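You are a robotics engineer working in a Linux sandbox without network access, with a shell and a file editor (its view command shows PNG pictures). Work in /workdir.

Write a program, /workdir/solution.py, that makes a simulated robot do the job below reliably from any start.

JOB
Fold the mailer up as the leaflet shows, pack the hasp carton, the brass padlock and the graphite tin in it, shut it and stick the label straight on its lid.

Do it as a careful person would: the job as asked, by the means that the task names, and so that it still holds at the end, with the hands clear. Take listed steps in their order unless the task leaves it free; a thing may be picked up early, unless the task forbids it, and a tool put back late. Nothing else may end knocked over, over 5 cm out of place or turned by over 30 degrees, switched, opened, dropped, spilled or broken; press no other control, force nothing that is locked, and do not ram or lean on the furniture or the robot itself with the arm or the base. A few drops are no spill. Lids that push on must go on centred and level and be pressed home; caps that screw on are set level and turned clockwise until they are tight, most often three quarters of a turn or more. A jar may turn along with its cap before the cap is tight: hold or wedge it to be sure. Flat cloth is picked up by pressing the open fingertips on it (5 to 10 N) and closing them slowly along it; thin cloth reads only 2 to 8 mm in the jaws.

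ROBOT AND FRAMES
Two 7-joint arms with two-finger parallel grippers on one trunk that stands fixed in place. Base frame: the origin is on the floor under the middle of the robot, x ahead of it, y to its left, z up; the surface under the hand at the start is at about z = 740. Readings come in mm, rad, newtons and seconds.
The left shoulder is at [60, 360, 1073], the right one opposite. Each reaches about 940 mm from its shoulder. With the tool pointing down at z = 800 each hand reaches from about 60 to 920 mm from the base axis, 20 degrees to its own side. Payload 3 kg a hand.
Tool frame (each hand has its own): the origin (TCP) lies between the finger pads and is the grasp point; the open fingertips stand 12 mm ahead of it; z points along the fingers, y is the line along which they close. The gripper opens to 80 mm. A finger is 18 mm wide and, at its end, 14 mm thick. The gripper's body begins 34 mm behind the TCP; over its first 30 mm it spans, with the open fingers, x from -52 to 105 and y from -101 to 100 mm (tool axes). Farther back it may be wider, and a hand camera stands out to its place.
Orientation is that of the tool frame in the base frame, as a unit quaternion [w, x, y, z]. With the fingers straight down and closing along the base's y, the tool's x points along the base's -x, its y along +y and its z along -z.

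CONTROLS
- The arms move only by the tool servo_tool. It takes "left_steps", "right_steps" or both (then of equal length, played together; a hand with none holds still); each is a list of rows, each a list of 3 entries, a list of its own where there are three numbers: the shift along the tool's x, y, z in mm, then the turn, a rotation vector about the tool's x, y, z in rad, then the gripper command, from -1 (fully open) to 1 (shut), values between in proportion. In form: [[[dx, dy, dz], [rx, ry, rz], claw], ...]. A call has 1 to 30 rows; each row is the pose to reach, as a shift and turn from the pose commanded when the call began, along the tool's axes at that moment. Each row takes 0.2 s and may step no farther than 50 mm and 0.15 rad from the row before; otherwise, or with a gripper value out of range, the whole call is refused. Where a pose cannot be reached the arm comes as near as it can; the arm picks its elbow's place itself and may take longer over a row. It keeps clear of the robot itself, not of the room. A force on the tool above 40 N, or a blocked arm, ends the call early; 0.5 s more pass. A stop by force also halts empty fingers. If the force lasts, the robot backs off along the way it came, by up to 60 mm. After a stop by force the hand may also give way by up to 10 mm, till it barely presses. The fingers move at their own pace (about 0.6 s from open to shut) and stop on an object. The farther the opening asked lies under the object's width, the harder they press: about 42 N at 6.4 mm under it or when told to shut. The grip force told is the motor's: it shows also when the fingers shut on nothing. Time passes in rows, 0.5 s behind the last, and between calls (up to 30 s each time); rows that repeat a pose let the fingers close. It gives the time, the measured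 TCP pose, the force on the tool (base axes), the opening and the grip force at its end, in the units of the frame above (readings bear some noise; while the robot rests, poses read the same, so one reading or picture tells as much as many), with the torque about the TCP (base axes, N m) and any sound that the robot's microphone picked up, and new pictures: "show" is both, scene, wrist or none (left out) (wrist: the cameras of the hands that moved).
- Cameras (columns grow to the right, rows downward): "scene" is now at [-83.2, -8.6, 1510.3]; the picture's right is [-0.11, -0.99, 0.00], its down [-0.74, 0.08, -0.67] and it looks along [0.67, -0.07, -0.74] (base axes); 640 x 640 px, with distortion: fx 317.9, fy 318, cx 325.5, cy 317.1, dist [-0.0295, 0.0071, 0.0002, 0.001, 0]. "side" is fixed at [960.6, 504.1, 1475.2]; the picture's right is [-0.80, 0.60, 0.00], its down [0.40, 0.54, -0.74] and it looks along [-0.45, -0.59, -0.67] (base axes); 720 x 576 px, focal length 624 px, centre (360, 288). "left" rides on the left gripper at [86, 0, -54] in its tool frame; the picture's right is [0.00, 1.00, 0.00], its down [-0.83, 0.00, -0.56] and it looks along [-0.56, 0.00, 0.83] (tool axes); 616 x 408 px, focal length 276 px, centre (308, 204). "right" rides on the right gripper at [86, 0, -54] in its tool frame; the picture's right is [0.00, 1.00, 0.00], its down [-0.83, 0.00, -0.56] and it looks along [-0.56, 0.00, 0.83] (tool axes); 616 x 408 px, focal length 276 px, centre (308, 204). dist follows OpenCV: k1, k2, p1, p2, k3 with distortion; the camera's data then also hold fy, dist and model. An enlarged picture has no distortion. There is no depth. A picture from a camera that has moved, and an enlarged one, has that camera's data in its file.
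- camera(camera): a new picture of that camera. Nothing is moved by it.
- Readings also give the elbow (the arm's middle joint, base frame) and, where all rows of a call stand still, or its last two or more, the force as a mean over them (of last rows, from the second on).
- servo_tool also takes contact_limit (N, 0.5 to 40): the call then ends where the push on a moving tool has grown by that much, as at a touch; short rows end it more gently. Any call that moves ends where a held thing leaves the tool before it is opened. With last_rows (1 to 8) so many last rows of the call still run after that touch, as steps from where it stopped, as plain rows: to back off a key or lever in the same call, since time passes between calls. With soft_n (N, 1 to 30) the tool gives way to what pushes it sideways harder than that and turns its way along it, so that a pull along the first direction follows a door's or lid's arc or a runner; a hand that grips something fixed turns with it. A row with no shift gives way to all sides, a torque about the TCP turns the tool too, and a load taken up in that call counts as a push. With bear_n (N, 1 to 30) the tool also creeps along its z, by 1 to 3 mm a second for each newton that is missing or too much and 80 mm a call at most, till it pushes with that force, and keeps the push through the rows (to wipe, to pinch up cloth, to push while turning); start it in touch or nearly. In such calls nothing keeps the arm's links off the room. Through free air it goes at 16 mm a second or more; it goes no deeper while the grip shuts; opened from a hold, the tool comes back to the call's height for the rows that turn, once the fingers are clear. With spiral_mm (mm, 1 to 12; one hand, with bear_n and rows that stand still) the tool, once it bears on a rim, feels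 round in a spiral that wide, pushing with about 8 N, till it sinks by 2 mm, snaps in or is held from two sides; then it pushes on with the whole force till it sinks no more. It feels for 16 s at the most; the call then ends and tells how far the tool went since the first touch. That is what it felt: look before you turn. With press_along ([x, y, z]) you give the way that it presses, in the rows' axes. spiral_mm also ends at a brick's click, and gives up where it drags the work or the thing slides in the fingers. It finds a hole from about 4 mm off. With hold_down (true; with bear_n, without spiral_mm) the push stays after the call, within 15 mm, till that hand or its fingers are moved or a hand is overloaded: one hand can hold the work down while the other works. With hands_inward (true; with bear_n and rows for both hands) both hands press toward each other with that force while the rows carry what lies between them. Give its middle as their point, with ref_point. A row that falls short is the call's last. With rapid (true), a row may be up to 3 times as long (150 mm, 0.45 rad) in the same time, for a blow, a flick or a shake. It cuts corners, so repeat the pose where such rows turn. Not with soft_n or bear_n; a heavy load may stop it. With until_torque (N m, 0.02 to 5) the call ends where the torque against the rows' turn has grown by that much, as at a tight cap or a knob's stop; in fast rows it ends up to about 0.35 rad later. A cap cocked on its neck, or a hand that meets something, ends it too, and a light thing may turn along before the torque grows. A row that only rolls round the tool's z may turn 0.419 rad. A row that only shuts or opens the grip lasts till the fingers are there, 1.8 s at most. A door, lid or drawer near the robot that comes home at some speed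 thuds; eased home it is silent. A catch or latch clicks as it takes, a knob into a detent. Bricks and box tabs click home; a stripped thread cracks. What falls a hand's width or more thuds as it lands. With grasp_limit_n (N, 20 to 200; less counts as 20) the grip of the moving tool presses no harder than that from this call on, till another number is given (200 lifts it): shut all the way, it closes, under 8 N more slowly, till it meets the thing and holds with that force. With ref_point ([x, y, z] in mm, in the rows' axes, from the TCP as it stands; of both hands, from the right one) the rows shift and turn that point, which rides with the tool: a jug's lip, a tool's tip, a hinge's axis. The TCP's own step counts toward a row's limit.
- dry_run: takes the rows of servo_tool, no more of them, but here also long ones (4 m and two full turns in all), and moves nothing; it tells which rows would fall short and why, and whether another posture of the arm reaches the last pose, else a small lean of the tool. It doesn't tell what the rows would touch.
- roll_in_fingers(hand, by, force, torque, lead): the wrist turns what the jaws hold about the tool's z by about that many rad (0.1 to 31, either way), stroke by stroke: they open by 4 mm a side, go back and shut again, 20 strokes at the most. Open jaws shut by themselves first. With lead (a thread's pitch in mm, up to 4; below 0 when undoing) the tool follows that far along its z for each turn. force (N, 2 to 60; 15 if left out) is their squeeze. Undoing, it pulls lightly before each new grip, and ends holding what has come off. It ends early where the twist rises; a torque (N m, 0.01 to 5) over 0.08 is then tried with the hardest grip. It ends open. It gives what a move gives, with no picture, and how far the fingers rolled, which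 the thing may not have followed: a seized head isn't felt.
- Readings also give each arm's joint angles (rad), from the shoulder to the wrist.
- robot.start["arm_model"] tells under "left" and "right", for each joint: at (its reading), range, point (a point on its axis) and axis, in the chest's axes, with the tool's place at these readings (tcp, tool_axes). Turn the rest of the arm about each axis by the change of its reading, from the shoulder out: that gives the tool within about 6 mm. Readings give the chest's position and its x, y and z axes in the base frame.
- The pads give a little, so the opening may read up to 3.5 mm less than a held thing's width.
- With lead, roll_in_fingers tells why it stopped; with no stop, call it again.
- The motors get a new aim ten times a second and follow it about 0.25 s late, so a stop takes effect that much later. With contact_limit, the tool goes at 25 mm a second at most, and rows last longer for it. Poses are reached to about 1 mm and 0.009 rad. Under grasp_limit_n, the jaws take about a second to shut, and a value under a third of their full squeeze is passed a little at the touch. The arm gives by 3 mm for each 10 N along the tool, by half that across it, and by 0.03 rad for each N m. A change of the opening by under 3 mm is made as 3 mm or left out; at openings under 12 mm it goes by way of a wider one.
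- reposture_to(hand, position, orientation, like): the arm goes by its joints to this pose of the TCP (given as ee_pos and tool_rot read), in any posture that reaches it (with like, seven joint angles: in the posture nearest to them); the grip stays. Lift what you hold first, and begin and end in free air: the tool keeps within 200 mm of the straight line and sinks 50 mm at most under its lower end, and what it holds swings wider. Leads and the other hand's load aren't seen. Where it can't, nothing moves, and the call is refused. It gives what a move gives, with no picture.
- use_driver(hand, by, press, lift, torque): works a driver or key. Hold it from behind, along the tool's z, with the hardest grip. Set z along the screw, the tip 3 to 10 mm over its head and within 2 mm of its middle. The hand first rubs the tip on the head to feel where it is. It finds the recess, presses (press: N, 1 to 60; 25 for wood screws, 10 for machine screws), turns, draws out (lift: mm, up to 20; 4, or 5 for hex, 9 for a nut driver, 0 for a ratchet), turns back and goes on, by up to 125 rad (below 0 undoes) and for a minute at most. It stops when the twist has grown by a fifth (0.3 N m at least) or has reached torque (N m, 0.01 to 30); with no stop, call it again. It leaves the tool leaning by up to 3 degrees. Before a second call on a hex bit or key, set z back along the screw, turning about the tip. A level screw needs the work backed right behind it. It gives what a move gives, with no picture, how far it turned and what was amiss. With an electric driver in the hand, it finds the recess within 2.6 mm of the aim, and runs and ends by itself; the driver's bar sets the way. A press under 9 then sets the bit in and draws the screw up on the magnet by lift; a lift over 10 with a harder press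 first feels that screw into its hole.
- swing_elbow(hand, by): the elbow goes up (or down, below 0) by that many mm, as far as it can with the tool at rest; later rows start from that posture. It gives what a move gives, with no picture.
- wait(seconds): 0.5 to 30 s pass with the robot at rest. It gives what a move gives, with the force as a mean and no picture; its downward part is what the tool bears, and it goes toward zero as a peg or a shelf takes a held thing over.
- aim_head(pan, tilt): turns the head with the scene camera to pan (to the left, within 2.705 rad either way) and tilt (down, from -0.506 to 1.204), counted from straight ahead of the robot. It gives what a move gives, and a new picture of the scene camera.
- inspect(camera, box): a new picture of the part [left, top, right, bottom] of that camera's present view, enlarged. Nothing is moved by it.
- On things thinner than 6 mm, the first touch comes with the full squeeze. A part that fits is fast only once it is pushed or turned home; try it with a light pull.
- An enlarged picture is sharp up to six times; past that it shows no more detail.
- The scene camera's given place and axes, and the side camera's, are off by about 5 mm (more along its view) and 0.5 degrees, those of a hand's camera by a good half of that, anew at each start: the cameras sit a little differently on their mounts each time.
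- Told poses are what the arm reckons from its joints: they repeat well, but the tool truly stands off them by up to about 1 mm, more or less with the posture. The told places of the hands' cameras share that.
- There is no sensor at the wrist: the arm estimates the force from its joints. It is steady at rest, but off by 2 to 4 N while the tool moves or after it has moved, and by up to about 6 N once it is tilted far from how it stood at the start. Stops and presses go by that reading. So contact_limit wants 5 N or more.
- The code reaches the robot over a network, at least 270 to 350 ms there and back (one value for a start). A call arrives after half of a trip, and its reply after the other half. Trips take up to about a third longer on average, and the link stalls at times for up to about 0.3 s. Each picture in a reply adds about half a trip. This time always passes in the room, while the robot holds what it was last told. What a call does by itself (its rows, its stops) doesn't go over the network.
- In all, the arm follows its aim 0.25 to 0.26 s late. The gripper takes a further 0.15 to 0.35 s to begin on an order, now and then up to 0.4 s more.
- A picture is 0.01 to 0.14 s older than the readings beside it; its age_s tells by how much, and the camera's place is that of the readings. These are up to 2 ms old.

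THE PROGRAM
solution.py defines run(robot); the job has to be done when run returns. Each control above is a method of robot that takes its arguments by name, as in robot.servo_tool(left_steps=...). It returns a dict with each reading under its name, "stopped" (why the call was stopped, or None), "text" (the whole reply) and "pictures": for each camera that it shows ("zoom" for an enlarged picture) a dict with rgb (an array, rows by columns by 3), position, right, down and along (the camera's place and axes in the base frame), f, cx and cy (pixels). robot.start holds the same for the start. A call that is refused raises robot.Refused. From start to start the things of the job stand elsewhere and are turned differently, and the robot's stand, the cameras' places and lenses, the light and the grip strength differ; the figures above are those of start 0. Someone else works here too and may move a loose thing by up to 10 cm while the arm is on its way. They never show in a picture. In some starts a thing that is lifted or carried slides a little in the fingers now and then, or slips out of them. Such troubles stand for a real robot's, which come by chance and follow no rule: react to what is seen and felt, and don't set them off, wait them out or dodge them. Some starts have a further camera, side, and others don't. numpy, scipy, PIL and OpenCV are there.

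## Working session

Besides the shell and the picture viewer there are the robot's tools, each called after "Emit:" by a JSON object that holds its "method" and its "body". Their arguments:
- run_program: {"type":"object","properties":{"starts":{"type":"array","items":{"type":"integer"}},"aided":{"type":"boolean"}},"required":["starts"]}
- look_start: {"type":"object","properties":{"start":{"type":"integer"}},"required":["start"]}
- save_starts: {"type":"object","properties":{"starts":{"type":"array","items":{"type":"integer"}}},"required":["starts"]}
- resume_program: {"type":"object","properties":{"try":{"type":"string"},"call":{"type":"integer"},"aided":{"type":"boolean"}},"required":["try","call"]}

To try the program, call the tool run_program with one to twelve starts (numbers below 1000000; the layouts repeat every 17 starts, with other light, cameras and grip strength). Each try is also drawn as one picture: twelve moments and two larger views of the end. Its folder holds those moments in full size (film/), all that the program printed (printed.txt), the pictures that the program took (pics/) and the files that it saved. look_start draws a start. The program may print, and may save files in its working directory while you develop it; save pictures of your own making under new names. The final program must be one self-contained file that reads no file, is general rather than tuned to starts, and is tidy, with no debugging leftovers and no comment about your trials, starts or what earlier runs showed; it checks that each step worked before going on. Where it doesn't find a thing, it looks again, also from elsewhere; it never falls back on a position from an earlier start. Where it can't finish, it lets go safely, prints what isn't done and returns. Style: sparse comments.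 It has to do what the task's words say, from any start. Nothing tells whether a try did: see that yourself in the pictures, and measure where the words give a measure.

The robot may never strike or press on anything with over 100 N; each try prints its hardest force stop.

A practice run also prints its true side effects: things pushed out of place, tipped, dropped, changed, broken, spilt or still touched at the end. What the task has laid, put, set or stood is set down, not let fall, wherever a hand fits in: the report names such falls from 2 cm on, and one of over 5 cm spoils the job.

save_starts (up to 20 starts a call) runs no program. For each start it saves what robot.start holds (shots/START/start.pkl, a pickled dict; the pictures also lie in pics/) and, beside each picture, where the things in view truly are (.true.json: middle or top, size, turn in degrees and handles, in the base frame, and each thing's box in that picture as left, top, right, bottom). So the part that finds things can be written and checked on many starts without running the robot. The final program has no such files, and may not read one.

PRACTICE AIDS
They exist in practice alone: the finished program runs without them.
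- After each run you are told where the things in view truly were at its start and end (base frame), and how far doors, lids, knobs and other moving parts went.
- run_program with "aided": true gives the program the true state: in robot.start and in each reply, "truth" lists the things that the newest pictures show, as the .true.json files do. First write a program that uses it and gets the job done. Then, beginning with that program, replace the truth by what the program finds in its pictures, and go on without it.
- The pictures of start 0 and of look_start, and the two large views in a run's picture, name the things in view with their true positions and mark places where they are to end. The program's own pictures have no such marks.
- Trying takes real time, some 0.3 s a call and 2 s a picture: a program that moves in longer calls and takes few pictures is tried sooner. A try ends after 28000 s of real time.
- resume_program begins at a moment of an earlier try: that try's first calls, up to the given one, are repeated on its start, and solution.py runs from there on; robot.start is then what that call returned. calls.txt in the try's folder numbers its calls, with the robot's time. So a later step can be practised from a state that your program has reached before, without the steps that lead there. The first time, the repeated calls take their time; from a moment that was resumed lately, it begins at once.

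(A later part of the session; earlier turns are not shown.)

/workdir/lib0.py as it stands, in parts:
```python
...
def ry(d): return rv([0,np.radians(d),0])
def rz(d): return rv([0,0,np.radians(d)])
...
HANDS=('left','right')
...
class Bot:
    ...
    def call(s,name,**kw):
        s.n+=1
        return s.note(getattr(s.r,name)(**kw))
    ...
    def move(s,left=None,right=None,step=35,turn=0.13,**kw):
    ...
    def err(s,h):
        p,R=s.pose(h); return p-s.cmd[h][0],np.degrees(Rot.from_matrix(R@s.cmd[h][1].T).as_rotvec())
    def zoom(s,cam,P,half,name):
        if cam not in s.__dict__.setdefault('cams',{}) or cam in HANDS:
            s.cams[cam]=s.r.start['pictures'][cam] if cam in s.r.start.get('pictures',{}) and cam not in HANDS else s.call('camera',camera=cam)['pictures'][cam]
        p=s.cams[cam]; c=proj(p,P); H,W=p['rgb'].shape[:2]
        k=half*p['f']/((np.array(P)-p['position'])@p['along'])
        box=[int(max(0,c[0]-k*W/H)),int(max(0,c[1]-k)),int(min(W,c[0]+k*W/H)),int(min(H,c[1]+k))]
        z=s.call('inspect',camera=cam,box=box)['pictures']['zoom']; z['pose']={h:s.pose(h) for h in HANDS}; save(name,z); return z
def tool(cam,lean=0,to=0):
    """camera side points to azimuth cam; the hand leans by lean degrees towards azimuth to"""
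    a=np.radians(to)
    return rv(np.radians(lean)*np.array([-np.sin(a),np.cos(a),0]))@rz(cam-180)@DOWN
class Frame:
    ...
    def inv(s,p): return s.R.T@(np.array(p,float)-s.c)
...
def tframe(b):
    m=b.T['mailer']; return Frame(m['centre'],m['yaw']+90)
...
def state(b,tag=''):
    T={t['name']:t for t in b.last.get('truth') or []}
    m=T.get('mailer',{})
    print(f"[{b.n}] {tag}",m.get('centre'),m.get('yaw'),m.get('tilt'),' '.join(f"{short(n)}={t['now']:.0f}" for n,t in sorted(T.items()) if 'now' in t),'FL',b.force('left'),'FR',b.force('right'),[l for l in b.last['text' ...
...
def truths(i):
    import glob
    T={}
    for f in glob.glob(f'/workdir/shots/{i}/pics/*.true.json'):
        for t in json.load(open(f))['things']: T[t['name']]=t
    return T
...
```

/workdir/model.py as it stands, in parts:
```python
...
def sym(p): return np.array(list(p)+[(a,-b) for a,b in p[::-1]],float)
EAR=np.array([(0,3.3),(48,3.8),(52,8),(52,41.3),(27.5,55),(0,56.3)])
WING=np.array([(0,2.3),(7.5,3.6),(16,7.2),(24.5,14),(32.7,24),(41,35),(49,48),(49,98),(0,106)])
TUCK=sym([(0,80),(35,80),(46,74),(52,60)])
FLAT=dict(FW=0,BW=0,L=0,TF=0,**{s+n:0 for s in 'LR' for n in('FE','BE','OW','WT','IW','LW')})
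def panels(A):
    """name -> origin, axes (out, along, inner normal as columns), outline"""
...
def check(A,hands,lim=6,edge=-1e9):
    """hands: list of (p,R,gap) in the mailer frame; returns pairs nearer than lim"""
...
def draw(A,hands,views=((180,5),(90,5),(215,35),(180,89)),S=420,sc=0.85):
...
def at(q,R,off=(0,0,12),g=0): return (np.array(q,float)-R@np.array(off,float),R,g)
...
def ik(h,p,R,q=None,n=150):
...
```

View /workdir/tmp/a.png

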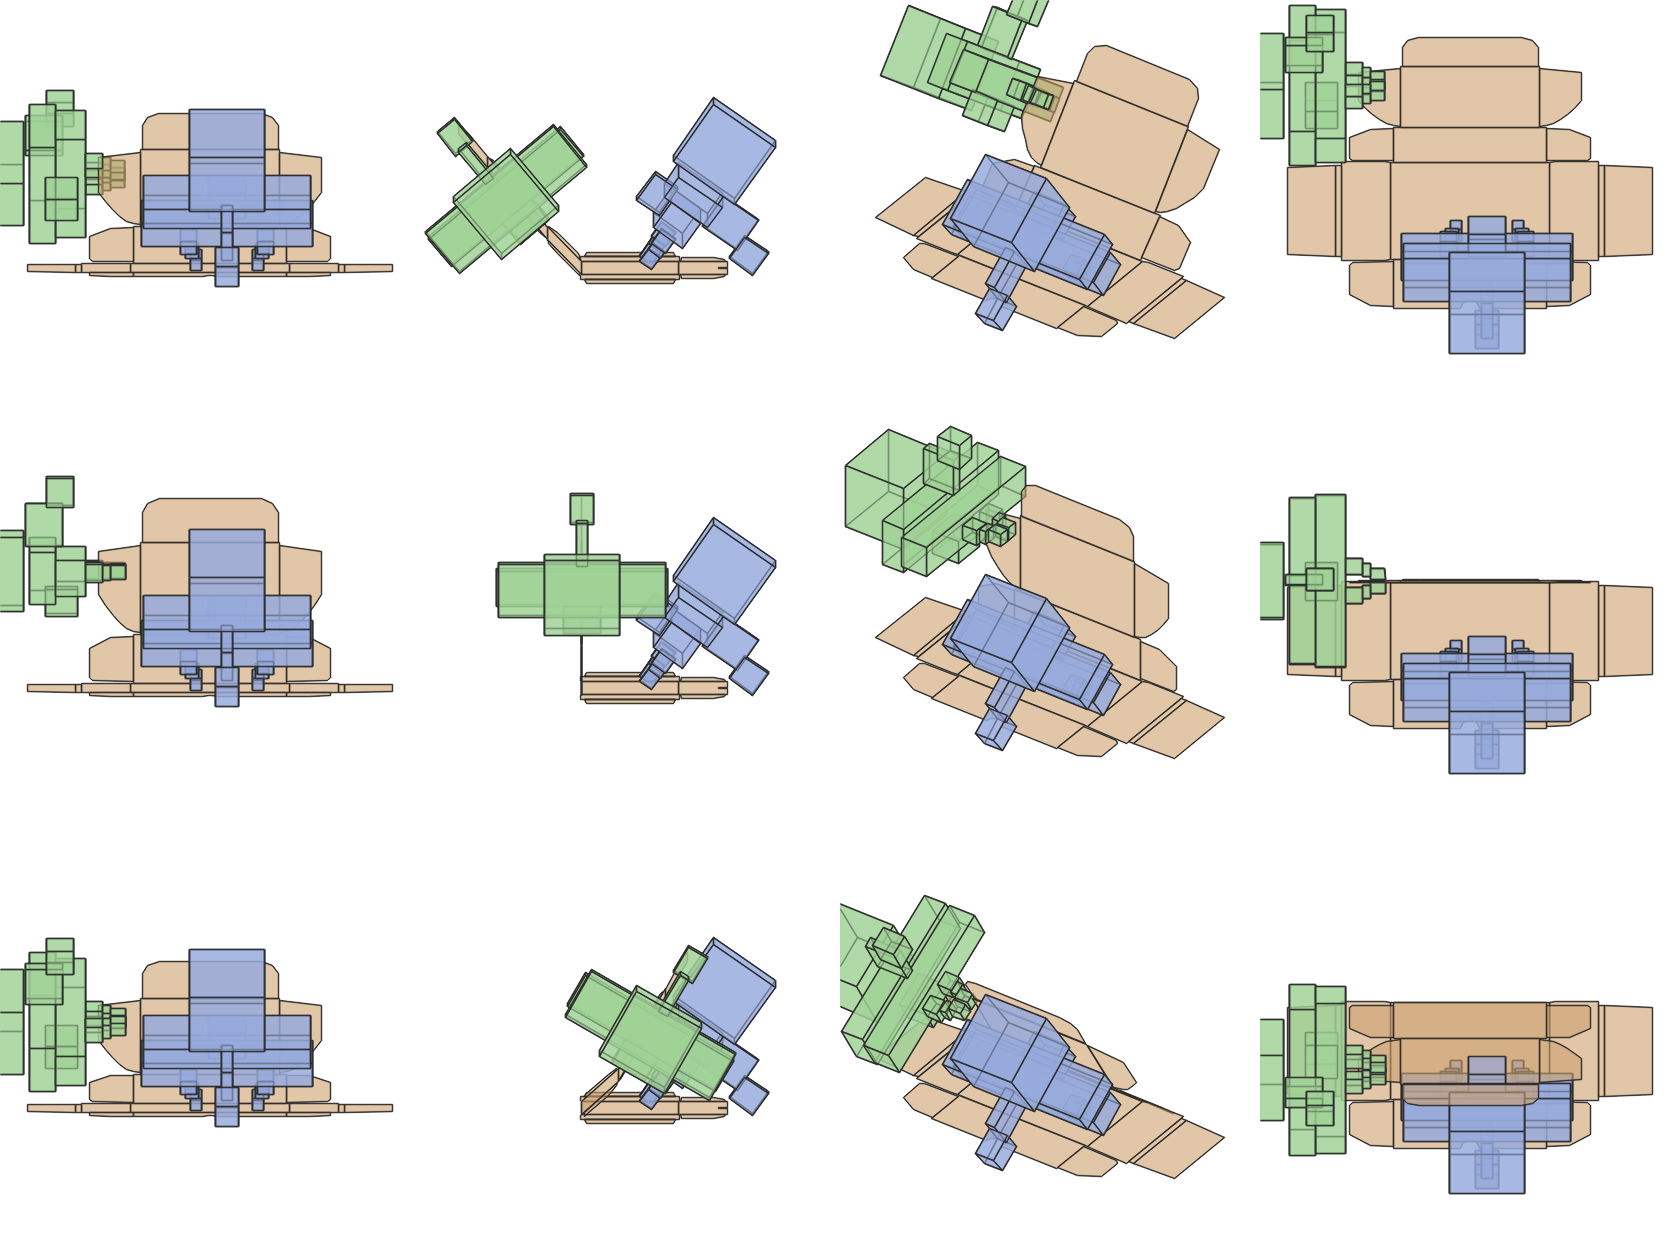

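```bash
cd /workdir; cat > tmp/t2.py <<'E'
import sys; sys.path.insert(0,'/workdir')
from model import *
E=[358,402,343,354,400,343,412,393,347,352,456,401,296,393,352,350,430]
ims=[]
for i in range(17):
    T=truths(i); im=np.full((300,420,3),255,np.uint8); f=lambda P:np.int32(np.c_[210-0.36*(P[:,1]+60),295-0.36*(P[:,0]-200)])
    m=T['mailer']; F=Frame(m['centre'],m['yaw']+90); G=Frame([E[i]-11+65,F.c[1]],0)
    for Fr,c in((F,(110,160,205)),(G,(0,0,255))):
        for n,(o,M,poly) in panels({}).items():
            cv2.polylines(im,[f((o+poly@M[:,:2].T)@Fr.R.T+Fr.c)],True,c,1)
    cv2.polylines(im,[f(np.array([[E[i]-11,600],[E[i]-11,-700]]))],False,(0,120,0))
    s=f'{i} edge {E[i]-11} blank {m["centre"][:2]} {m["yaw"]+90:.0f}'
    for n in('order board','label feeder','label','hasp carton','brass padlock','graphite tin'):
        if n not in T: continue
        t=T[n]; q=np.array([[1,1,0],[1,-1,0],[-1,-1,0],[-1,1,0]])*np.array(t['size'])/2@rz(t['yaw']).T+t['centre']
        cv2.polylines(im,[f(q)],True,(0,0,0),1)
        if n in('order board','label feeder','label'): r=q-G.c; s+=f' | {n[-5:]} u {r[:,0].min():.0f}..{r[:,0].max():.0f} v {r[:,1].min():.0f}..{r[:,1].max():.0f}'
    for y in(360,-360): cv2.circle(im,tuple(f(np.array([[210,y]]))[0].tolist()),4,(0,0,0),-1)
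    cv2.putText(im,str(i),(5,20),0,0.7,(0,0,0),2); print(s); ims.append(im)
ims+=[ims[0]*0+255]*3
cv2.imwrite('/workdir/tmp/a.png',np.vstack([np.hstack(ims[i:i+4]) for i in range(0,20,4)]))
for h in HANDS:
  for cam,lean,to in((180,15,180),(180,25,180),(180,35,180),(0,25,180),(0,35,180),(180,40,0)):
    print(h,cam,lean,to,end=': ')
    for cx in(350,430,510):
        for cy in(-208,-80,39):
            q=None
            for k in np.linspace(0,1,4):
                c=180+(cam-180)*k*(1 if h=='left' else -1)
                p,R,_=at([-90 if cam==0 else -20,0,3+60*(1-k)],tool(c,lean*k,to)); q,e,m=ik(h,p+[cx,cy,740],R,q,60)
            print(f'{m.min():.2f}j{m.argmin()+1}' if e<2 else ' --   ',end=' ')
        print('|',end=' ')
    print()
E
python3 tmp/t2.py
```

```text
0 edge 347 blank [459.0, -24.0] 19 | board u 14..250 v 251..383 | label u 114..182 v -390..-304
1 edge 391 blank [511.0, 39.0] 23 | eeder u 143..275 v -376..-242 | label u 122..180 v -358..-276
2 edge 332 blank [496.0, -60.0] 14 | board u 71..319 v 216..374 | label u 85..157 v -454..-366
3 edge 343 blank [504.0, -64.0] 1 | board u 45..295 v 192..358 | eeder u 130..294 v -409..-245 | label u 122..204 v -403..-313
4 edge 389 blank [526.0, -49.0] -27 | board u 13..245 v 276..400 | label u 74..152 v -357..-267
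5 edge 332 blank [451.0, -32.0] 3 | board u 29..261 v 255..379 | label u 74..146 v -350..-262
6 edge 401 blank [514.0, -155.0] 22 | board u 37..279 v 233..377 | label u 25..89 v -407..-323
7 edge 382 blank [540.0, -132.0] -10 | board u -20..240 v 228..444 | eeder u 124..284 v -353..-191 | label u 113..193 v -290..-200
8 edge 336 blank [445.0, -55.0] 12 | board u 29..261 v 232..356 | label u 38..116 v -393..-303
9 edge 341 blank [503.0, -142.0] -20 | eeder u 102..264 v -438..-274 | label u 92..174 v -371..-281
10 edge 445 blank [574.0, -125.0] 29 | eeder u 30..186 v -386..-230 | label u 17..93 v -375..-285
11 edge 390 blank [522.0, -133.0] -23 | board u 13..255 v 261..409 | eeder u 81..231 v -409..-259 | label u 65..137 v -359..-271
12 edge 285 blank [456.0, -176.0] -29 | board u -14..222 v 307..439 | eeder u 98..238 v -384..-242 | label u 79..143 v -344..-260
13 edge 382 blank [498.0, -19.0] 12 | board u 21..263 v 263..411 | eeder u 139..303 v -314..-148 | label u 131..215 v -243..-153
14 edge 341 blank [462.0, -208.0] 13 | board u 14..252 v 276..412 | eeder u 136..276 v -351..-209 | label u 118..182 v -333..-249
15 edge 339 blank [500.0, -25.0] -10 | board u 39..291 v 189..361 | label u 24..108 v -401..-311
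16 edge 419 blank [541.0, -78.0] 9 | board u 68..324 v 238..424 | eeder u 159..323 v -409..-245 | label u 150..232 v -341..-251
left 180 15 180: 0.89j7 0.67j4 0.35j4 | 0.89j2 0.74j6 0.51j4 | 0.81j2 0.81j6 0.61j6 | 
left 180 25 180: 0.81j7 0.62j6 0.33j4 | 0.81j2 0.62j6 0.36j6 | 0.76j2 0.65j6 0.41j6 | 
left 180 35 180: 0.67j2 0.58j6 0.27j6 | 0.66j2 0.54j6 0.24j6 | 0.64j2 0.54j6 0.26j6 | 
left 0 25 180: 0.98j2 0.70j4 0.43j4 | 0.93j2 0.80j4 0.54j4 | 0.86j2 0.93j4 0.69j4 | 
left 0 35 180: 0.99j2 0.71j4 0.41j4 | 0.95j2 0.79j4 0.52j4 | 0.89j2 0.92j4 0.67j4 | 
left 180 40 0: 0.73j2 0.95j2 0.81j4 | 0.56j2 0.84j2 0.99j2 |  --    0.68j2 0.86j2 | 
right 180 15 180: 0.03j4 0.26j4 0.55j4 | 0.22j4 0.42j4 0.66j6 | 0.37j6 0.54j6 0.73j6 | 
right 180 25 180:  --    0.23j6 0.53j6 |  --    0.26j6 0.53j6 | 0.11j6 0.33j6 0.57j6 | 
right 180 35 180: 0.04j4 0.13j6 0.48j6 |  --    0.12j6 0.44j6 |  --    0.16j6 0.44j6 | 
right 0 25 180:  --    0.35j4 0.60j4 | 0.30j4 0.49j4 0.70j4 | 0.45j5 0.64j4 0.83j4 | 
right 0 35 180:  --    0.33j4 0.60j4 | 0.23j4 0.45j4 0.70j4 | 0.30j5 0.62j4 0.83j4 | 
right 180 40 0: 0.55j4 0.74j4 1.01j4 | 0.80j4 0.98j4 0.92j2 | 1.03j2 0.93j2 0.77j2 | 
```

View /workdir/tmp/a.png

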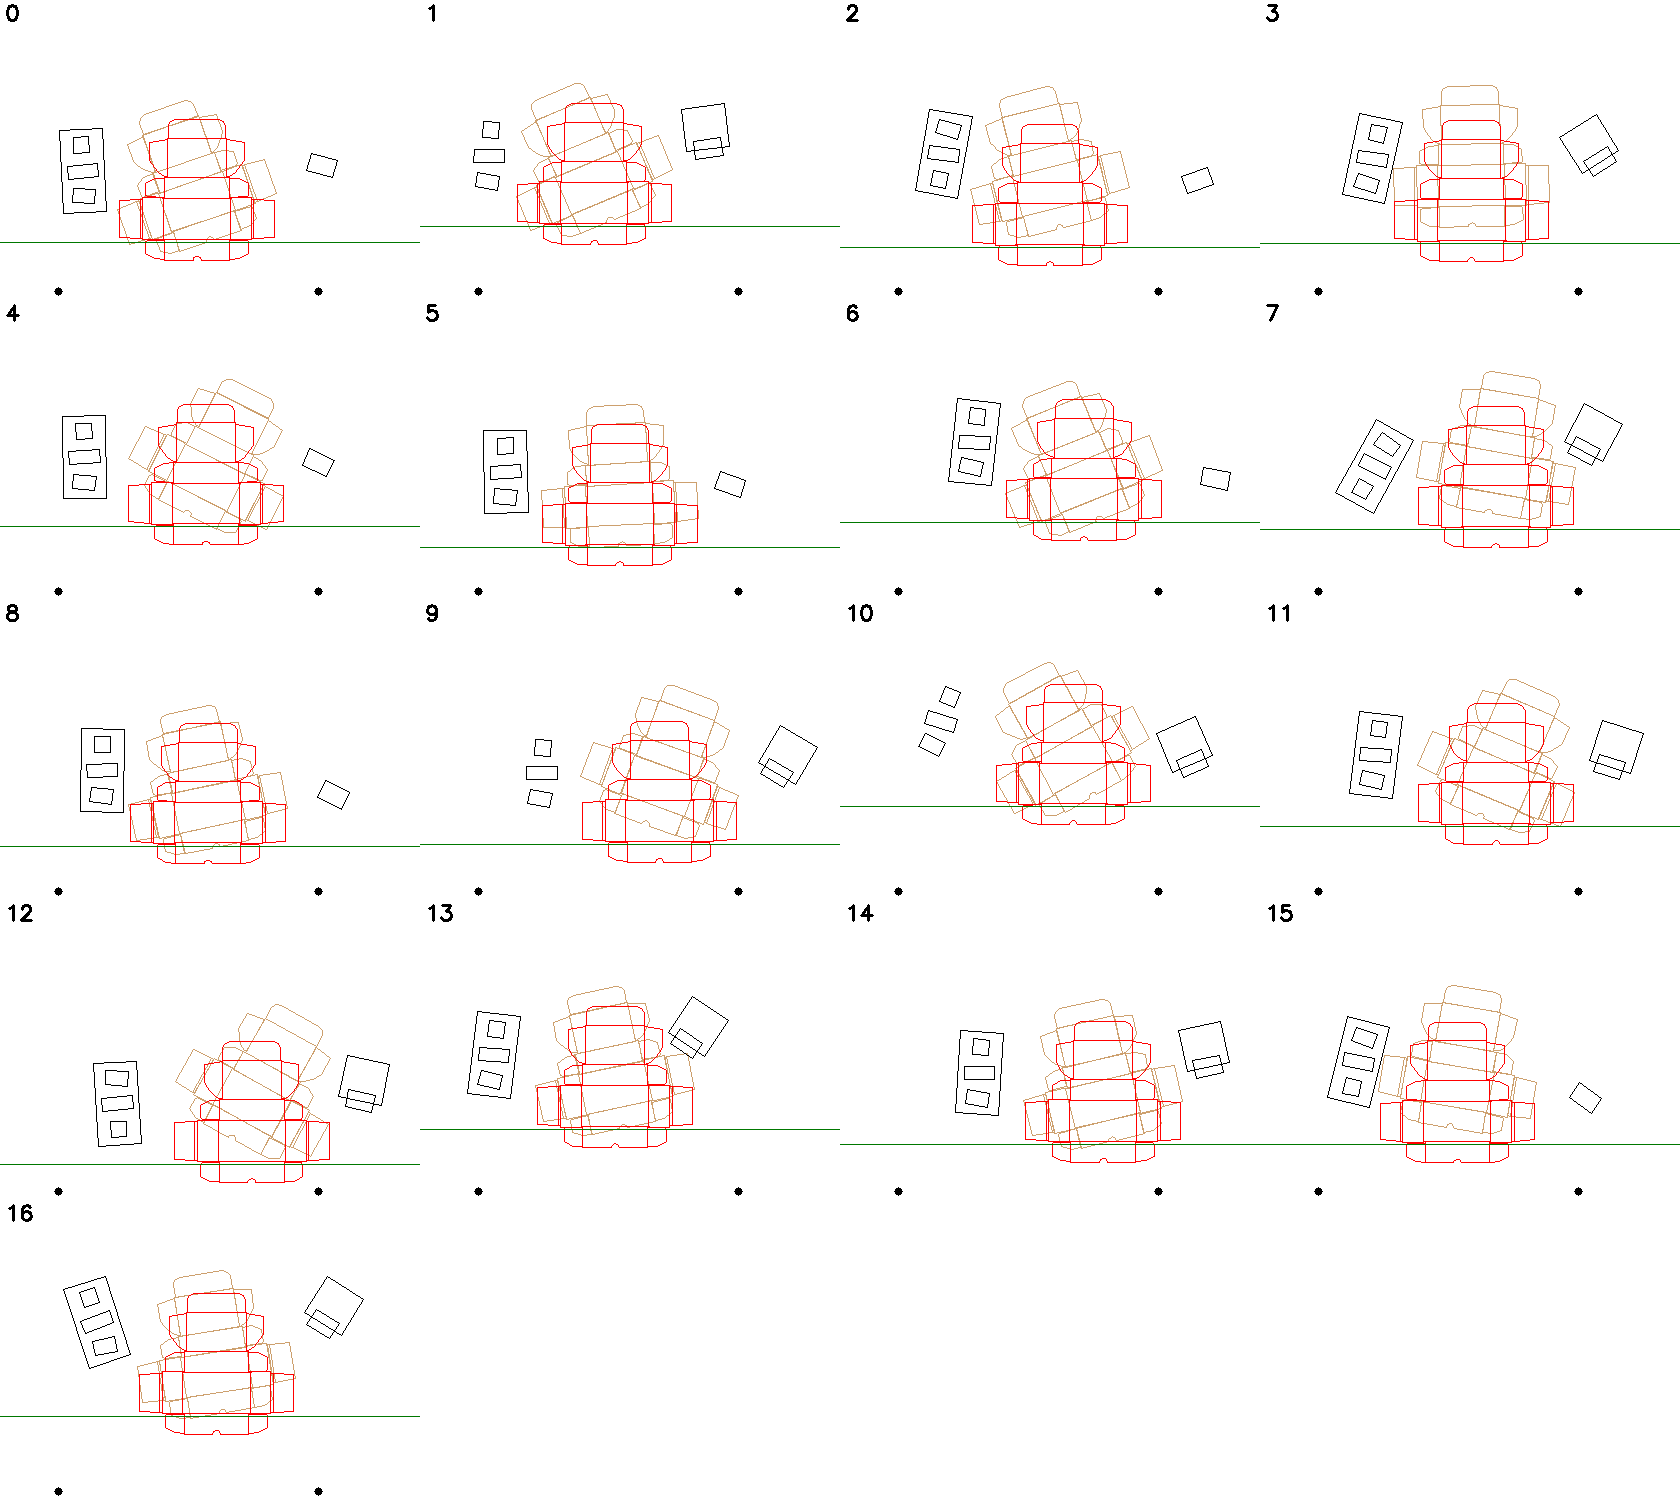

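```bash
cd /workdir
cat >> lib0.py <<'E'
def lidpose(bw,lid):
    t=np.radians(bw); return np.array([56.5+57.9*np.cos(t),0,1.5+57.9*np.sin(t)]),ry(-lid)
def mark(b,tag): print('MARK',tag,b.n)
E
cat > stages.py <<'E'
from lib0 import *
def align(b,edge):
    F=tframe(b); G=Frame([edge+64,F.c[1]],0)
    RL=tool(90); RR=tool(-90)
    b.move(left=[F.at([80,180,150],RL,g=0),F.at([80,180,10],RL),F.at([80,180,0.3],RL)],right=[F.at([80,-180,150],RR,g=0),F.at([80,-180,10],RR),F.at([80,-180,0.3],RR)]); state(b,'down')
    Ms=[Frame(F.c+(G.c-F.c)*k/8,F.yaw+(G.yaw-F.yaw)*k/8) for k in range(9)]
    b.move(left=[M.at([66,180,0.3],RL) for M in Ms],right=[M.at([66,-180,0.3],RR) for M in Ms],step=12); state(b,'pushed')
    b.move(left=[G.at([72,180,0.3],RL),G.at([72,180,60],RL),G.at([150,200,160],RL)],right=[G.at([72,-180,0.3],RR),G.at([72,-180,60],RR),G.at([0,-100,160],tool(-135))])
    state(b)
def backwall(b):
    F=tframe(b); RS=tool(180,20,0); RV=tool(180); PAD=(0,-40,12)
    def wing(bw,lid,lean,v,n=-1.5,g=80):
        o,M=lidpose(bw,lid); return F.at(o+M@[75,v,n],M@tool(0,lean,90),(0,-g/2,12),g)
    b.move(left=[F.at([190,150,120],tool(0,20,90),PAD,80),F.at([190,140,40],tool(0,40,90),PAD),F.at([190,138,11],tool(0,40,90),PAD)],right=[F.at([-98,0,60],RS,g=60),F.at([-98,0,8],RS)])
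    b.zoom('left',F.p([190,60,0]),140,'lidend')
    for z in (0,-8,-16,-24):
        b.move(right=[F.at([-98-z*0.25,0,z],RS)],step=5); state(b,f'see {z}')
    b.zoom('side',F.p([60,40,30]),200,'s0')
    b.move(left=[F.at([190,123,11],tool(0,40,90),PAD),F.at([188,121,25],tool(0,45,90),PAD)],step=6); state(b,'under')
    b.move(right=[F.at([-98,0,20],RS),F.at([-20,0,20],RV),F.at([-20,0,5],RV)],step=12); state(b,'off')
    b.move(right=[F.at([-20,0,-2],RV)],step=3); state(b,'hold')
    b.move(left=[wing(14,21,52,117,-6),wing(22,33,65,112,-4),wing(31,46,80,105),wing(40,60,90,102)],step=10,turn=0.08); state(b,'scoop')
    b.zoom('side',F.p([60,40,30]),200,'s1')
    b.move(left=[wing(40,60,90,102,g=g) for g in (70,60,50,40,30,20,10,3)]+[wing(40,60,90,102,-1.5,3)[:2]+(0,)]*3); state(b,'pinch'); print(b.last['left_gripper_width'],b.last['left_grip_force'])
    def link(bw,lid,dz=0):
        p,R,_=wing(bw,lid,90,102,g=3); return p+[0,0,dz],R,0
    for bw,lid in((60,70),(80,78),(95,82),(105,84)):
        b.move(left=[link(bw-7,lid-2,-1),link(bw,lid,-2)],step=8,turn=0.08); state(b,f'link{bw}'); print(b.err('left'))
    b.move(right=[F.at([-20,0,20],RV),F.at([-60,-100,120],RV),F.at([-60,-180,160],RV)]); state(b,'left alone')
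    for bw,lid in((115,90),(125,98),(132,103),(138,108),(142,110)):
        b.move(left=[link(bw,lid,-2)],step=6,turn=0.08); state(b,f'link{bw}'); print(b.err('left'))
    b.zoom('side',F.p([60,40,30]),200,'s2')
    b.call('wait',seconds=6); state(b)
    b.move(left=[link(125,100),link(110,88),link(95,76),link(82,68)],step=10,turn=0.08); state(b,'back')
    p,R,_=link(82,68); b.move(left=[(p,R,60)]*3+[(p+F.R@[0,60,0],R,60)]); state(b,'free')
    b.zoom('side',F.p([60,40,30]),200,'s3')
E
cat > solution.py <<'E'
import sys; sys.path.insert(0,'/workdir')
from stages import *
@dev
def run(b):
    align(b,419); mark(b,'aligned'); backwall(b); mark(b,'back')
E
```

```text
(no output)
```

Emit:
{"method": "run_program", "body": {"starts": [16], "aided": true}}

```text
start 16: the program ran to its end; ended at 31 s after 15 calls; force stops 0; side effects: lo box is still touched; lo box left dust is still touched; picture: runs/021_start16/film.png
truly, at the start (base frame, mm): mailer middle [541.0, -78.0, 741.0], turned -81.0 degrees; hasp carton middle [680.0, 253.0, 757.0], turned -69.0 degrees; mailer inside top [545.0, -78.0, 743.0], turned -81.0 degrees; brass padlock middle [613.0, 232.0, 757.0], turned 12.0 degrees; graphite tin middle [749.0, 275.0, 757.0], turned -72.0 degrees; label middle [675.0, -374.0, 816.0], turned -122.0 degrees; mailer right back ear middle [641.0, -179.0, 741.0], turned to 0.0 degrees (shut 90.0, open 0.0); mailer right lid wing middle [725.0, -155.0, 741.0], turned to 0.0 degrees (shut 90.0, open 0.0); mailer right wall top middle [564.0, -231.0, 741.0], turned to 0.0 degrees (shut 90.0, open 0.0); mailer right outer wall middle [559.0, -199.0, 741.0], turned to -0.0 degrees (shut 90.0, open 0.0); mailer right inner wall middle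 [569.0, -263.0, 741.0], turned to 0.0 degrees (shut 90.0, open 0.0); mailer back wall middle [625.0, -65.0, 741.0], turned to -0.0 degrees (shut 90.0, open 0.0); label feeder middle [725.0, -405.0, 777.0], turned -122.0 degrees; order board middle [680.0, 253.0, 744.0], turned -72.0 degrees; mailer lid middle [708.0, -53.0, 741.0], turned to -0.0 degrees (shut 90.0, open 0.0); mailer right front ear middle [475.0, -204.0, 741.0], turned to -0.0 degrees (shut 90.0, open 0.0)
truly, at the end (base frame, mm): mailer middle [483.0, -81.0, 742.0], turned -92.0 degrees; hasp carton middle [680.0, 253.0, 757.0], turned -69.0 degrees; mailer inside top [487.0, -81.0, 743.0], turned -92.0 degrees; brass padlock middle [613.0, 232.0, 757.0], turned 12.0 degrees; graphite tin middle [749.0, 275.0, 757.0], turned -72.0 degrees; label middle [675.0, -374.0, 816.0], turned -122.0 degrees; mailer left lid wing middle [643.0, 12.0, 794.0], turned to 40.5 degrees (shut 90.0, open 0.0); mailer front wall middle [398.0, -78.0, 738.0], turned to -7.4 degrees (shut 90.0, open 0.0); mailer back wall middle [567.0, -84.0, 750.0], turned to 15.0 degrees (shut 90.0, open 0.0); mailer left back ear middle [570.0, 31.0, 749.0], turned to 0.0 degrees (shut 90.0, open 0.0); mailer left outer wall middle [487.0, 41.0, 742.0], turned to 0.0 degrees (shut 90.0, open 0.0); mailer right outer wall middle [478.0, -203.0, 742.0], turned to 0.2 degrees (shut 90.0, open 0.0); mailer left front ear middle [403.0, 37.0, 738.0], turned to 0.0 degrees (shut 90.0, open 0.0); mailer lid middle [645.0, -87.0, 781.0], turned to 10.2 degrees (shut 90.0, open 0.0); mailer right front ear middle [395.0, -193.0, 738.0], turned to 0.0 degrees (shut 90.0, open 0.0); mailer tuck flap middle [717.0, -89.0, 816.0], turned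 to -0.0 degrees (shut 90.0, open 0.0)
truly, parts that move: mailer right back ear turns from 90 (shut) to 0 (open) degrees: 0 at the start, 0 to 0 on the way, 0 at the end; mailer right lid wing turns from 90 (shut) to 0 (open) degrees: 0 at the start, 0 to 0 on the way, 0 at the end; mailer right wall top turns from 90 (shut) to 0 (open) degrees: 0 at the start, 0 to 0 on the way, -0 at the end; mailer right outer wall turns from 90 (shut) to 0 (open) degrees: -0 at the start, -0 to 0.2 on the way, 0.2 at the end; mailer right inner wall turns from 90 (shut) to 0 (open) degrees: 0 at the start, 0 to 0 on the way, 0 at the end; mailer back wall turns from 90 (shut) to 0 (open) degrees: -0 at the start, -9.5 to 15 on the way, 15 at the end; mailer lid turns from 90 (shut) to 0 (open) degrees: -0 at the start, -5.7 to 10.2 on the way, 10.2 at the end; mailer right front ear turns from 90 (shut) to 0 (open) degrees: -0 at the start, -0 to -0 on the way, 0 at the end
```

```bash
cd /workdir; ./lg; ./mont 2 720 's[0123].png'
```

```text
[1] down [541, -78, 741] -81 0 FL [ 1. -0.4 0.7] FR [-3. -0.3 2.3] 
[2] pushed [482, -78, 742] -90 0 FL [1. 0.6 1. ] FR [-1.3 0.2 -0.9] 
[3] [482, -78, 742] -90 0 FL [-0.1 0.5 0. ] FR [ 0.2 -0.6 -0.1] 
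MARK aligned 3
[7] see 0 [483, -78, 747] -90 7 FW=-2 FL [-0.1 0.8 -0.6] FR [-0.8 -1. 0.8] 
[8] see -8 [481, -78, 754] -90 15 BW=-2 FW=-5 L=-1 FL [-0.3 0.7 -0.3] FR [-1.4 -2. 2.1] 
[9] see -16 [480, -78, 757] -90 19 BW=-7 FW=-11 L=-4 FL [-0.7 0.6 0.1] FR [-3.8 -0.5 4.4] 
[10] see -24 [479, -78, 759] -90 21 BW=-10 FW=-20 L=-6 FL [-0.8 0.7 0.3] FR [-4.4 -2.2 3.3] 
[12] under [479, -78, 760] -90 23 BW=-6 FW=-18 L=-4 FL [ 1.2 -0.7 0.8] FR [-3.9 -1.4 3.4] 
[13] off [482, -81, 745] -92 4 BW=2 FW=-7 LLW=4 L=1 FL [ 0.9 -0.1 -0.2] FR [-1.3 -0.2 2.3] 
[14] hold [482, -81, 741] -92 0 BW=7 FW=-7 LLW=9 L=3 FL [ 0.8 0.2 -0.9] FR [-3.8 -2.6 12. ] 
 SHORT left row 12 (row 12: joint 2, 7 at its end (1 is at the shoulder); short by 4 mm and 0.052 rad)
[15] ABORT [483, -81, 742] -92 0 BW=15 FW=-7 LLW=40 L=10 FL [ 4.7 0.1 -0.3] FR [-1.6 -2.6 12. ] 
```

View /workdir/tmp/a.png

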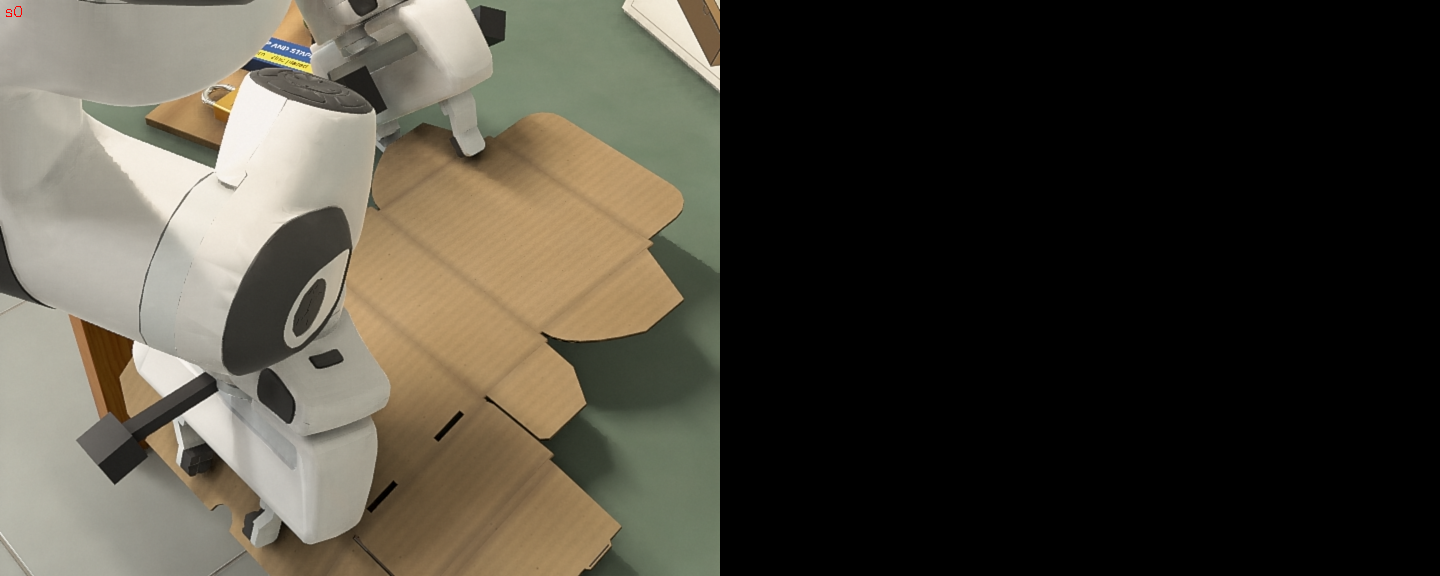

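```bash
cd /workdir; cat > tmp/t3.py <<'E'
import sys; sys.path.insert(0,'/workdir')
from model import *
np.set_printoptions(precision=2)
def track(h,way,c,q=None,show=True):
    for i,(p,R,g) in enumerate(way):
        q,e,m=ik(h,p+c,R,q,80)
        if show: print('   ',i,q,round(e),f'{m.min():.2f} j{m.argmin()+1}')
    return q
def wing(bw,lid,lean,v,cam,n=-1.5,g=80):
    o,M=lidpose(bw,lid); return at(o+M@[75,v,n],M@tool(cam,lean,90),(0,0,12),g)
for c in([483,-78,740],[350,-176,740],[510,39,740],[510,-208,740]):
  for cam in(0,-20,180):
    print(c,cam)
    pre=[at([100,200,150],tool(180)),at([150,200,150],tool(-120,20,90)),at([190,150,100],tool(-60,35,90))] if cam!=180 else []
    track('left',pre+[wing(0,0,40,100,cam),wing(14,21,52,100,cam),wing(40,60,90,100,cam),wing(95,82,90,100,cam),wing(138,108,90,100,cam)],np.array(c))
E
python3 tmp/t3.py | grep -v '^    [012] .* 0 [01]\.[3-9]' | head -120; ./mont 1 900 'lidend.png'
```

```text
[483, -78, 740] 0
    1 [0.17 0.4  0.18 2.03 0.44 0.65 1.03] 0 1.01 j4
    3 [ 0.81  0.99 -0.51  1.61  1.56  0.96  2.08] 127 0.00 j7
    4 [ 0.48  0.78 -0.09  1.8   1.79  0.75  1.83] 0 0.24 j7
    5 [0.17 0.83 0.06 1.84 1.74 1.43 0.98] 0 0.90 j2
    6 [0.12 0.63 0.15 2.14 1.76 1.41 0.49] 0 0.90 j4
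    7 [ 0.08  0.59  0.21  2.32  1.79  1.4  -0.11] 0 0.72 j4
[483, -78, 740] -20
    1 [0.17 0.4  0.18 2.03 0.44 0.65 1.03] 0 1.01 j4
    3 [ 0.77  0.97 -0.46  1.61  1.52  0.94  2.08] 23 0.00 j7
    4 [ 0.53  0.78 -0.15  1.8   1.82  0.79  1.49] 0 0.58 j7
    5 [ 0.23  0.83 -0.01  1.84  1.77  1.47  0.64] 0 0.90 j2
    6 [0.19 0.62 0.07 2.14 1.78 1.44 0.15] 0 0.90 j4
    7 [ 0.15  0.59  0.14  2.32  1.81  1.44 -0.45] 0 0.72 j4
[483, -78, 740] 180
    3 [-0.65  0.99  0.96  2.14  1.33  0.84 -2.63] 0 0.74 j2
    4 [-0.76  1.07  1.03  2.32  1.36  0.74 -3.26] 0 0.39 j7
[350, -176, 740] 0
    3 [ 0.71  0.77 -0.02  1.87  1.57  0.53  2.08] 100 0.00 j7
    4 [0.33 0.7  0.36 1.97 2.13 0.45 1.46] 0 0.62 j7
    5 [0.1  0.74 0.4  2.13 1.89 1.21 0.73] 0 0.91 j4
    6 [0.01 0.59 0.54 2.37 1.99 1.2  0.24] 0 0.67 j4
    7 [-0.03  0.63  0.64  2.49  2.07  1.2  -0.39] 0 0.54 j4
[350, -176, 740] -20
    3 [0.67 0.77 0.02 1.87 1.54 0.51 2.06] 0 0.01 j7
    4 [0.45 0.68 0.24 1.98 2.14 0.51 1.16] 0 0.72 j5
    5 [0.22 0.71 0.28 2.14 1.94 1.28 0.4 ] 0 0.90 j4
    6 [ 0.15  0.55  0.41  2.37  2.03  1.27 -0.08] 0 0.66 j4
    7 [ 0.1   0.58  0.52  2.5   2.1   1.27 -0.7 ] 0 0.54 j4
[350, -176, 740] 180
    3 [-0.15  0.66  0.7   2.36  1.94  1.1  -2.94] 0 0.68 j4
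    4 [ 0.18  0.56  0.45  2.51  2.12  1.31 -3.48] 0 0.17 j7
[510, 39, 740] 0
    1 [0.03 0.4  0.1  2.01 0.46 0.74 0.83] 0 1.03 j4
    3 [ 0.71  1.02 -0.64  1.63  1.55  1.14  2.08] 94 0.00 j7
    4 [ 0.46  0.79 -0.31  1.83  1.73  0.99  1.83] 0 0.25 j7
    5 [ 0.13  0.86 -0.14  1.79  1.65  1.65  1.02] 0 0.87 j2
    6 [ 0.11  0.64 -0.11  2.1   1.62  1.62  0.54] 0 0.93 j4
    7 [ 0.08  0.59 -0.08  2.3   1.6   1.61 -0.06] 0 0.74 j4
[510, 39, 740] -20
    1 [0.03 0.4  0.1  2.01 0.46 0.74 0.83] 0 1.03 j4
    3 [ 0.49  0.92 -0.35  1.64  1.35  0.97  2.06] 0 0.02 j7
    4 [ 0.31  0.77 -0.15  1.83  1.65  0.9   1.47] 0 0.61 j7
    5 [ 0.01  0.85 -0.01  1.79  1.58  1.57  0.67] 0 0.88 j2
    6 [-0.02  0.64  0.03  2.1   1.56  1.56  0.19] 0 0.93 j4
    7 [-0.05  0.59  0.06  2.3   1.56  1.54 -0.41] 0 0.74 j4
[510, 39, 740] 180
    3 [-0.77  0.88  0.82  2.13  1.18  1.08 -2.53] 0 0.85 j2
    4 [-0.97  0.97  0.94  2.33  1.1   0.92 -3.07] 0 0.57 j7
[510, -208, 740] 0
    0 [ 0.33  0.56  0.29  1.76 -0.2   0.86  0.71] 0 1.17 j2
    2 [ 0.7   0.86 -0.27  1.45  1.09  0.83  1.87] 0 0.20 j7
    3 [ 0.89  1.22 -0.54  1.2   1.56  0.93  2.08] 218 0.00 j7
    4 [0.41 1.   0.23 1.42 1.56 0.46 2.05] 0 0.03 j7
    5 [0.09 1.04 0.44 1.54 1.64 1.08 1.05] 0 0.69 j2
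    6 [-0.02  0.87  0.57  1.86  1.73  1.03  0.52] 0 0.86 j2
    7 [-0.08  0.85  0.65  2.04  1.81  1.01 -0.12] 0 0.87 j2
[510, -208, 740] -20
    0 [ 0.33  0.56  0.29  1.76 -0.2   0.86  0.71] 0 1.17 j2
    2 [ 0.7   0.86 -0.27  1.45  1.09  0.83  1.87] 0 0.20 j7
    3 [ 0.88  1.22 -0.53  1.19  1.55  0.93  2.08] 114 0.00 j7
    4 [ 0.63  0.98 -0.07  1.43  1.75  0.61  1.72] 0 0.36 j7
    5 [0.3  0.98 0.17 1.55 1.83 1.24 0.72] 0 0.75 j2
    6 [0.21 0.79 0.31 1.87 1.86 1.19 0.2 ] 0 0.94 j2
    7 [ 0.14  0.76  0.42  2.05  1.92  1.17 -0.42] 0 0.94 j5
[510, -208, 740] 180
    3 [-0.35  1.16  1.    1.86  1.41  0.68 -2.62] 0 0.57 j2
    4 [-0.35  1.1   0.96  2.03  1.61  0.73 -3.3 ] 0 0.35 j7
```

View /workdir/tmp/a.png

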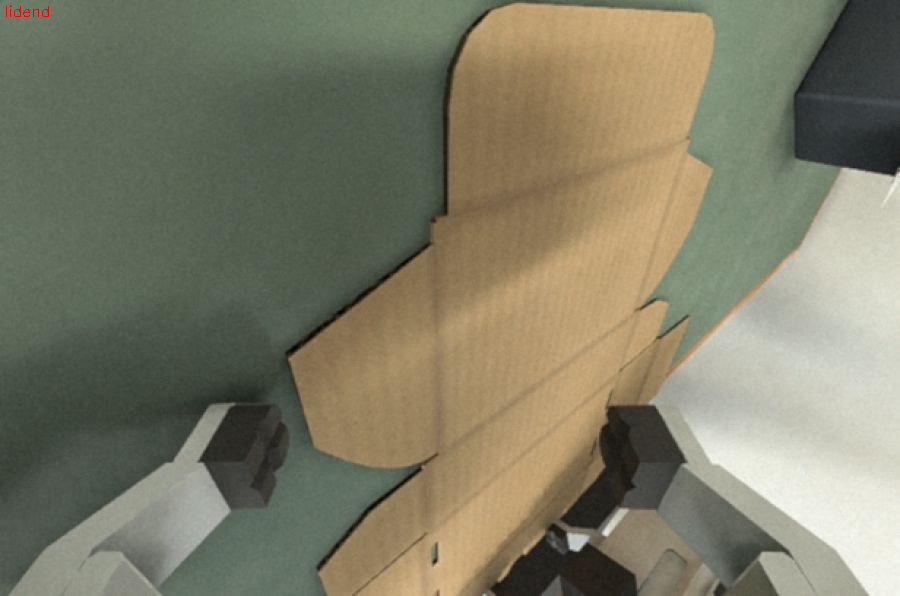

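```bash
cd /workdir; cat > tmp/t4.py <<'E'
import sys; sys.path.insert(0,'/workdir')
from model import *
p=pickle.load(open('runs/021_start16/lidend.pkl','rb')); k=p['rgb'].shape[1]/900; F=Frame([482,-78],0)
for n,(x,y) in dict(wingfar=(290,358),wingnear=(316,448),winghinge=(431,248),lidc=(435,221),tuck0=(449,216),t1=(450,95),t2=(462,45),t3=(490,12),t4=(520,4),lidhinge=(424,467),rt=(712,25),rt2=(700,13),rlid=(689,140),rw=(688,153),rw2=(711,168)).items():
    d=p['along']+p['right']*(x*k-p['cx'])/p['f']+p['down']*(y*k-p['cy'])/p['f']; print(n,F.inv(p['position']+d*(743-p['position'][2])/d[2]))
np.set_printoptions(precision=2)
def sc(q,roll,lean): return at(q,ry(-roll)@tool(0,lean,90),(0,-40,0),80)
def lp(bw,lid,v,s=75):
    o,M=lidpose(bw,lid); return o+M@[s,v,-1.5]
W=[at([100,200,150],tool(180)),at([150,200,150],tool(-120,20,90)),sc([181,170,60],45,50),sc([181,114,48],45,50),sc([172,114,62],45,50),sc(lp(32,48,112),52,70),sc(lp(40,60,112),60,90)]
for c in([483,-78,740],[350,-176,740],[510,39,740],[510,-208,740],[400,39,740]):
    q=None; s=''
    for p,R,g in W: q,e,m=ik('left',p+c,R,q,80); s+=f' {e:.0f}/{m.min():.2f}j{m.argmin()+1}'
    print(c,s)
for w in W[2:]: print(check(dict(BW=25,L=12),[w],30))
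E
python3 tmp/t4.py
```

```text
wingfar [206.8 130.7   3. ]
wingnear [170.1 130.9   3. ]
winghinge [222.8  84.6   3. ]
lidc [230.8  82.9   3. ]
tuck0 [230.9  77.7   3. ]
t1 [262.7  77.3   3. ]
t2 [273.1  73.5   3. ]
t3 [279.7  64.6   3. ]
t4 [281.5  54.    3. ]
lidhinge [121.9  91.7   3. ]
rt [277.3 -66.9   3. ]
rt2 [281.2 -52.    3. ]
rlid [229.3 -80.9   3. ]
rw [222.3 -84.9   3. ]
rw2 [ 206.7 -127.2    3. ]
[483, -78, 740]  0/0.91j4 0/1.01j4 0/0.75j5 0/0.64j5 0/0.61j5 0/0.88j2 0/0.82j2
[350, -176, 740]  0/0.69j4 0/0.70j4 0/0.22j5 0/0.13j5 0/0.12j5 0/0.51j5 0/0.79j4
[510, 39, 740]  0/0.87j4 0/1.03j4 0/0.99j7 0/0.95j5 0/0.95j5 0/0.93j2 0/0.85j2
[510, -208, 740]  0/1.17j2 0/0.82j7 0/0.64j5 0/0.60j5 0/0.56j5 0/0.74j2 0/0.70j2
[400, 39, 740]  0/0.49j4 0/0.64j4 0/0.66j4 0/0.67j5 0/0.67j5 0/0.64j4 0/0.73j4
h0.body-table:28
h0.body-LLW:1 h0.strut2--LLW:12 h0.dark-LLW:13 h0.body-table:16 h0.strut--LLW:17 h0.tip--LLW:20 h0.dark-LBE:22 h0.tip+-L:25 h0.body2-table:26 h0.tip--table:29
h0.strut2--LLW:-0 h0.strut--LLW:1 h0.tip--LLW:3 h0.body-LLW:12 h0.tip--L:26 h0.dark-LLW:29 h0.body-table:30
h0.tip--LLW:0 h0.strut2--LLW:1 h0.strut--LLW:1 h0.body-LLW:20 h0.tip--L:21
h0.body-LLW:14 h0.strut2--LLW:14 h0.strut--LLW:21 h0.tip--LLW:26
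```

```bash
cd /workdir; python3 - <<'E'
import re
s=open('model.py').read()
s=s.replace("(49,98),(0,106)","(49,85),(0,101.5)").replace("TUCK=sym([(0,80),(35,80),(46,74),(52,60)])","TUCK=sym([(0,77.5),(32,77.5),(42,73.5),(49,64.5),(51,54)])")
open('model.py','w').write(s)
s=open('stages.py').read()
a=s.index("def backwall"); c=s.index("    def link(")
s=s[:a]+'''def backwall(b):
    F=tframe(b); RS=tool(180,20,0); RV=tool(180); S=68
    def sc(q,roll,lean): return F.at(q,ry(-roll)@tool(0,lean,90),(0,-40,0),80)
    def wing(bw,lid,roll=None,lean=90,g=80):
        o,M=lidpose(bw,lid); return F.at(o+M@[S,112,-1.5],ry(-(roll or lid))@tool(0,lean,90),(0,-g/2,0),g)
    b.move(left=[F.at([120,200,170],tool(135),g=80),F.at([120,200,170],tool(200)),F.at([150,190,150],tool(-120,20,90)),sc([174,175,75],45,50),sc([174,160,50],45,50)],right=[F.at([-98,0,60],RS,g=60),F.at([-98,0,8],RS)])
    print(b.last['left_joint angles'])
    b.move(right=[F.at([-96,0,-8],RS)],step=5); state(b,'see')
    b.move(left=[sc([174,114,46],45,50),sc([174,114,56],45,50)],step=10); state(b,'under')
    b.zoom('side',F.p([60,40,30]),200,'s0')
    b.move(right=[F.at([-98,0,8],RS),F.at([-98,0,25],RS),F.at([-20,0,35],RV),F.at([-20,0,5],RV)],left=[sc([171,114,57],45,50),sc([168,114,58],45,50)],step=12); state(b,'off')
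    b.move(right=[F.at([-20,0,-2],RV)],step=3); state(b,'hold')
    b.move(left=[wing(32,48,52,70),wing(40,60)],step=10,turn=0.08); state(b,'scoop'); print(b.last['left_joint angles'])
    b.zoom('side',F.p([60,40,30]),200,'s1')
    b.move(left=[wing(40,60,g=g) for g in (70,60,50,40,30,20,10,3)]+[wing(40,60,g=3)[:2]+(0,)]*3); state(b,'pinch'); print(b.last['left_gripper_width'],b.last['left_grip_force'])
'''+s[c:].replace("wing(bw,lid,90,102,g=3)","wing(bw,lid,g=3)")
open('stages.py','w').write(s)
E
```

```text
(no output)
```

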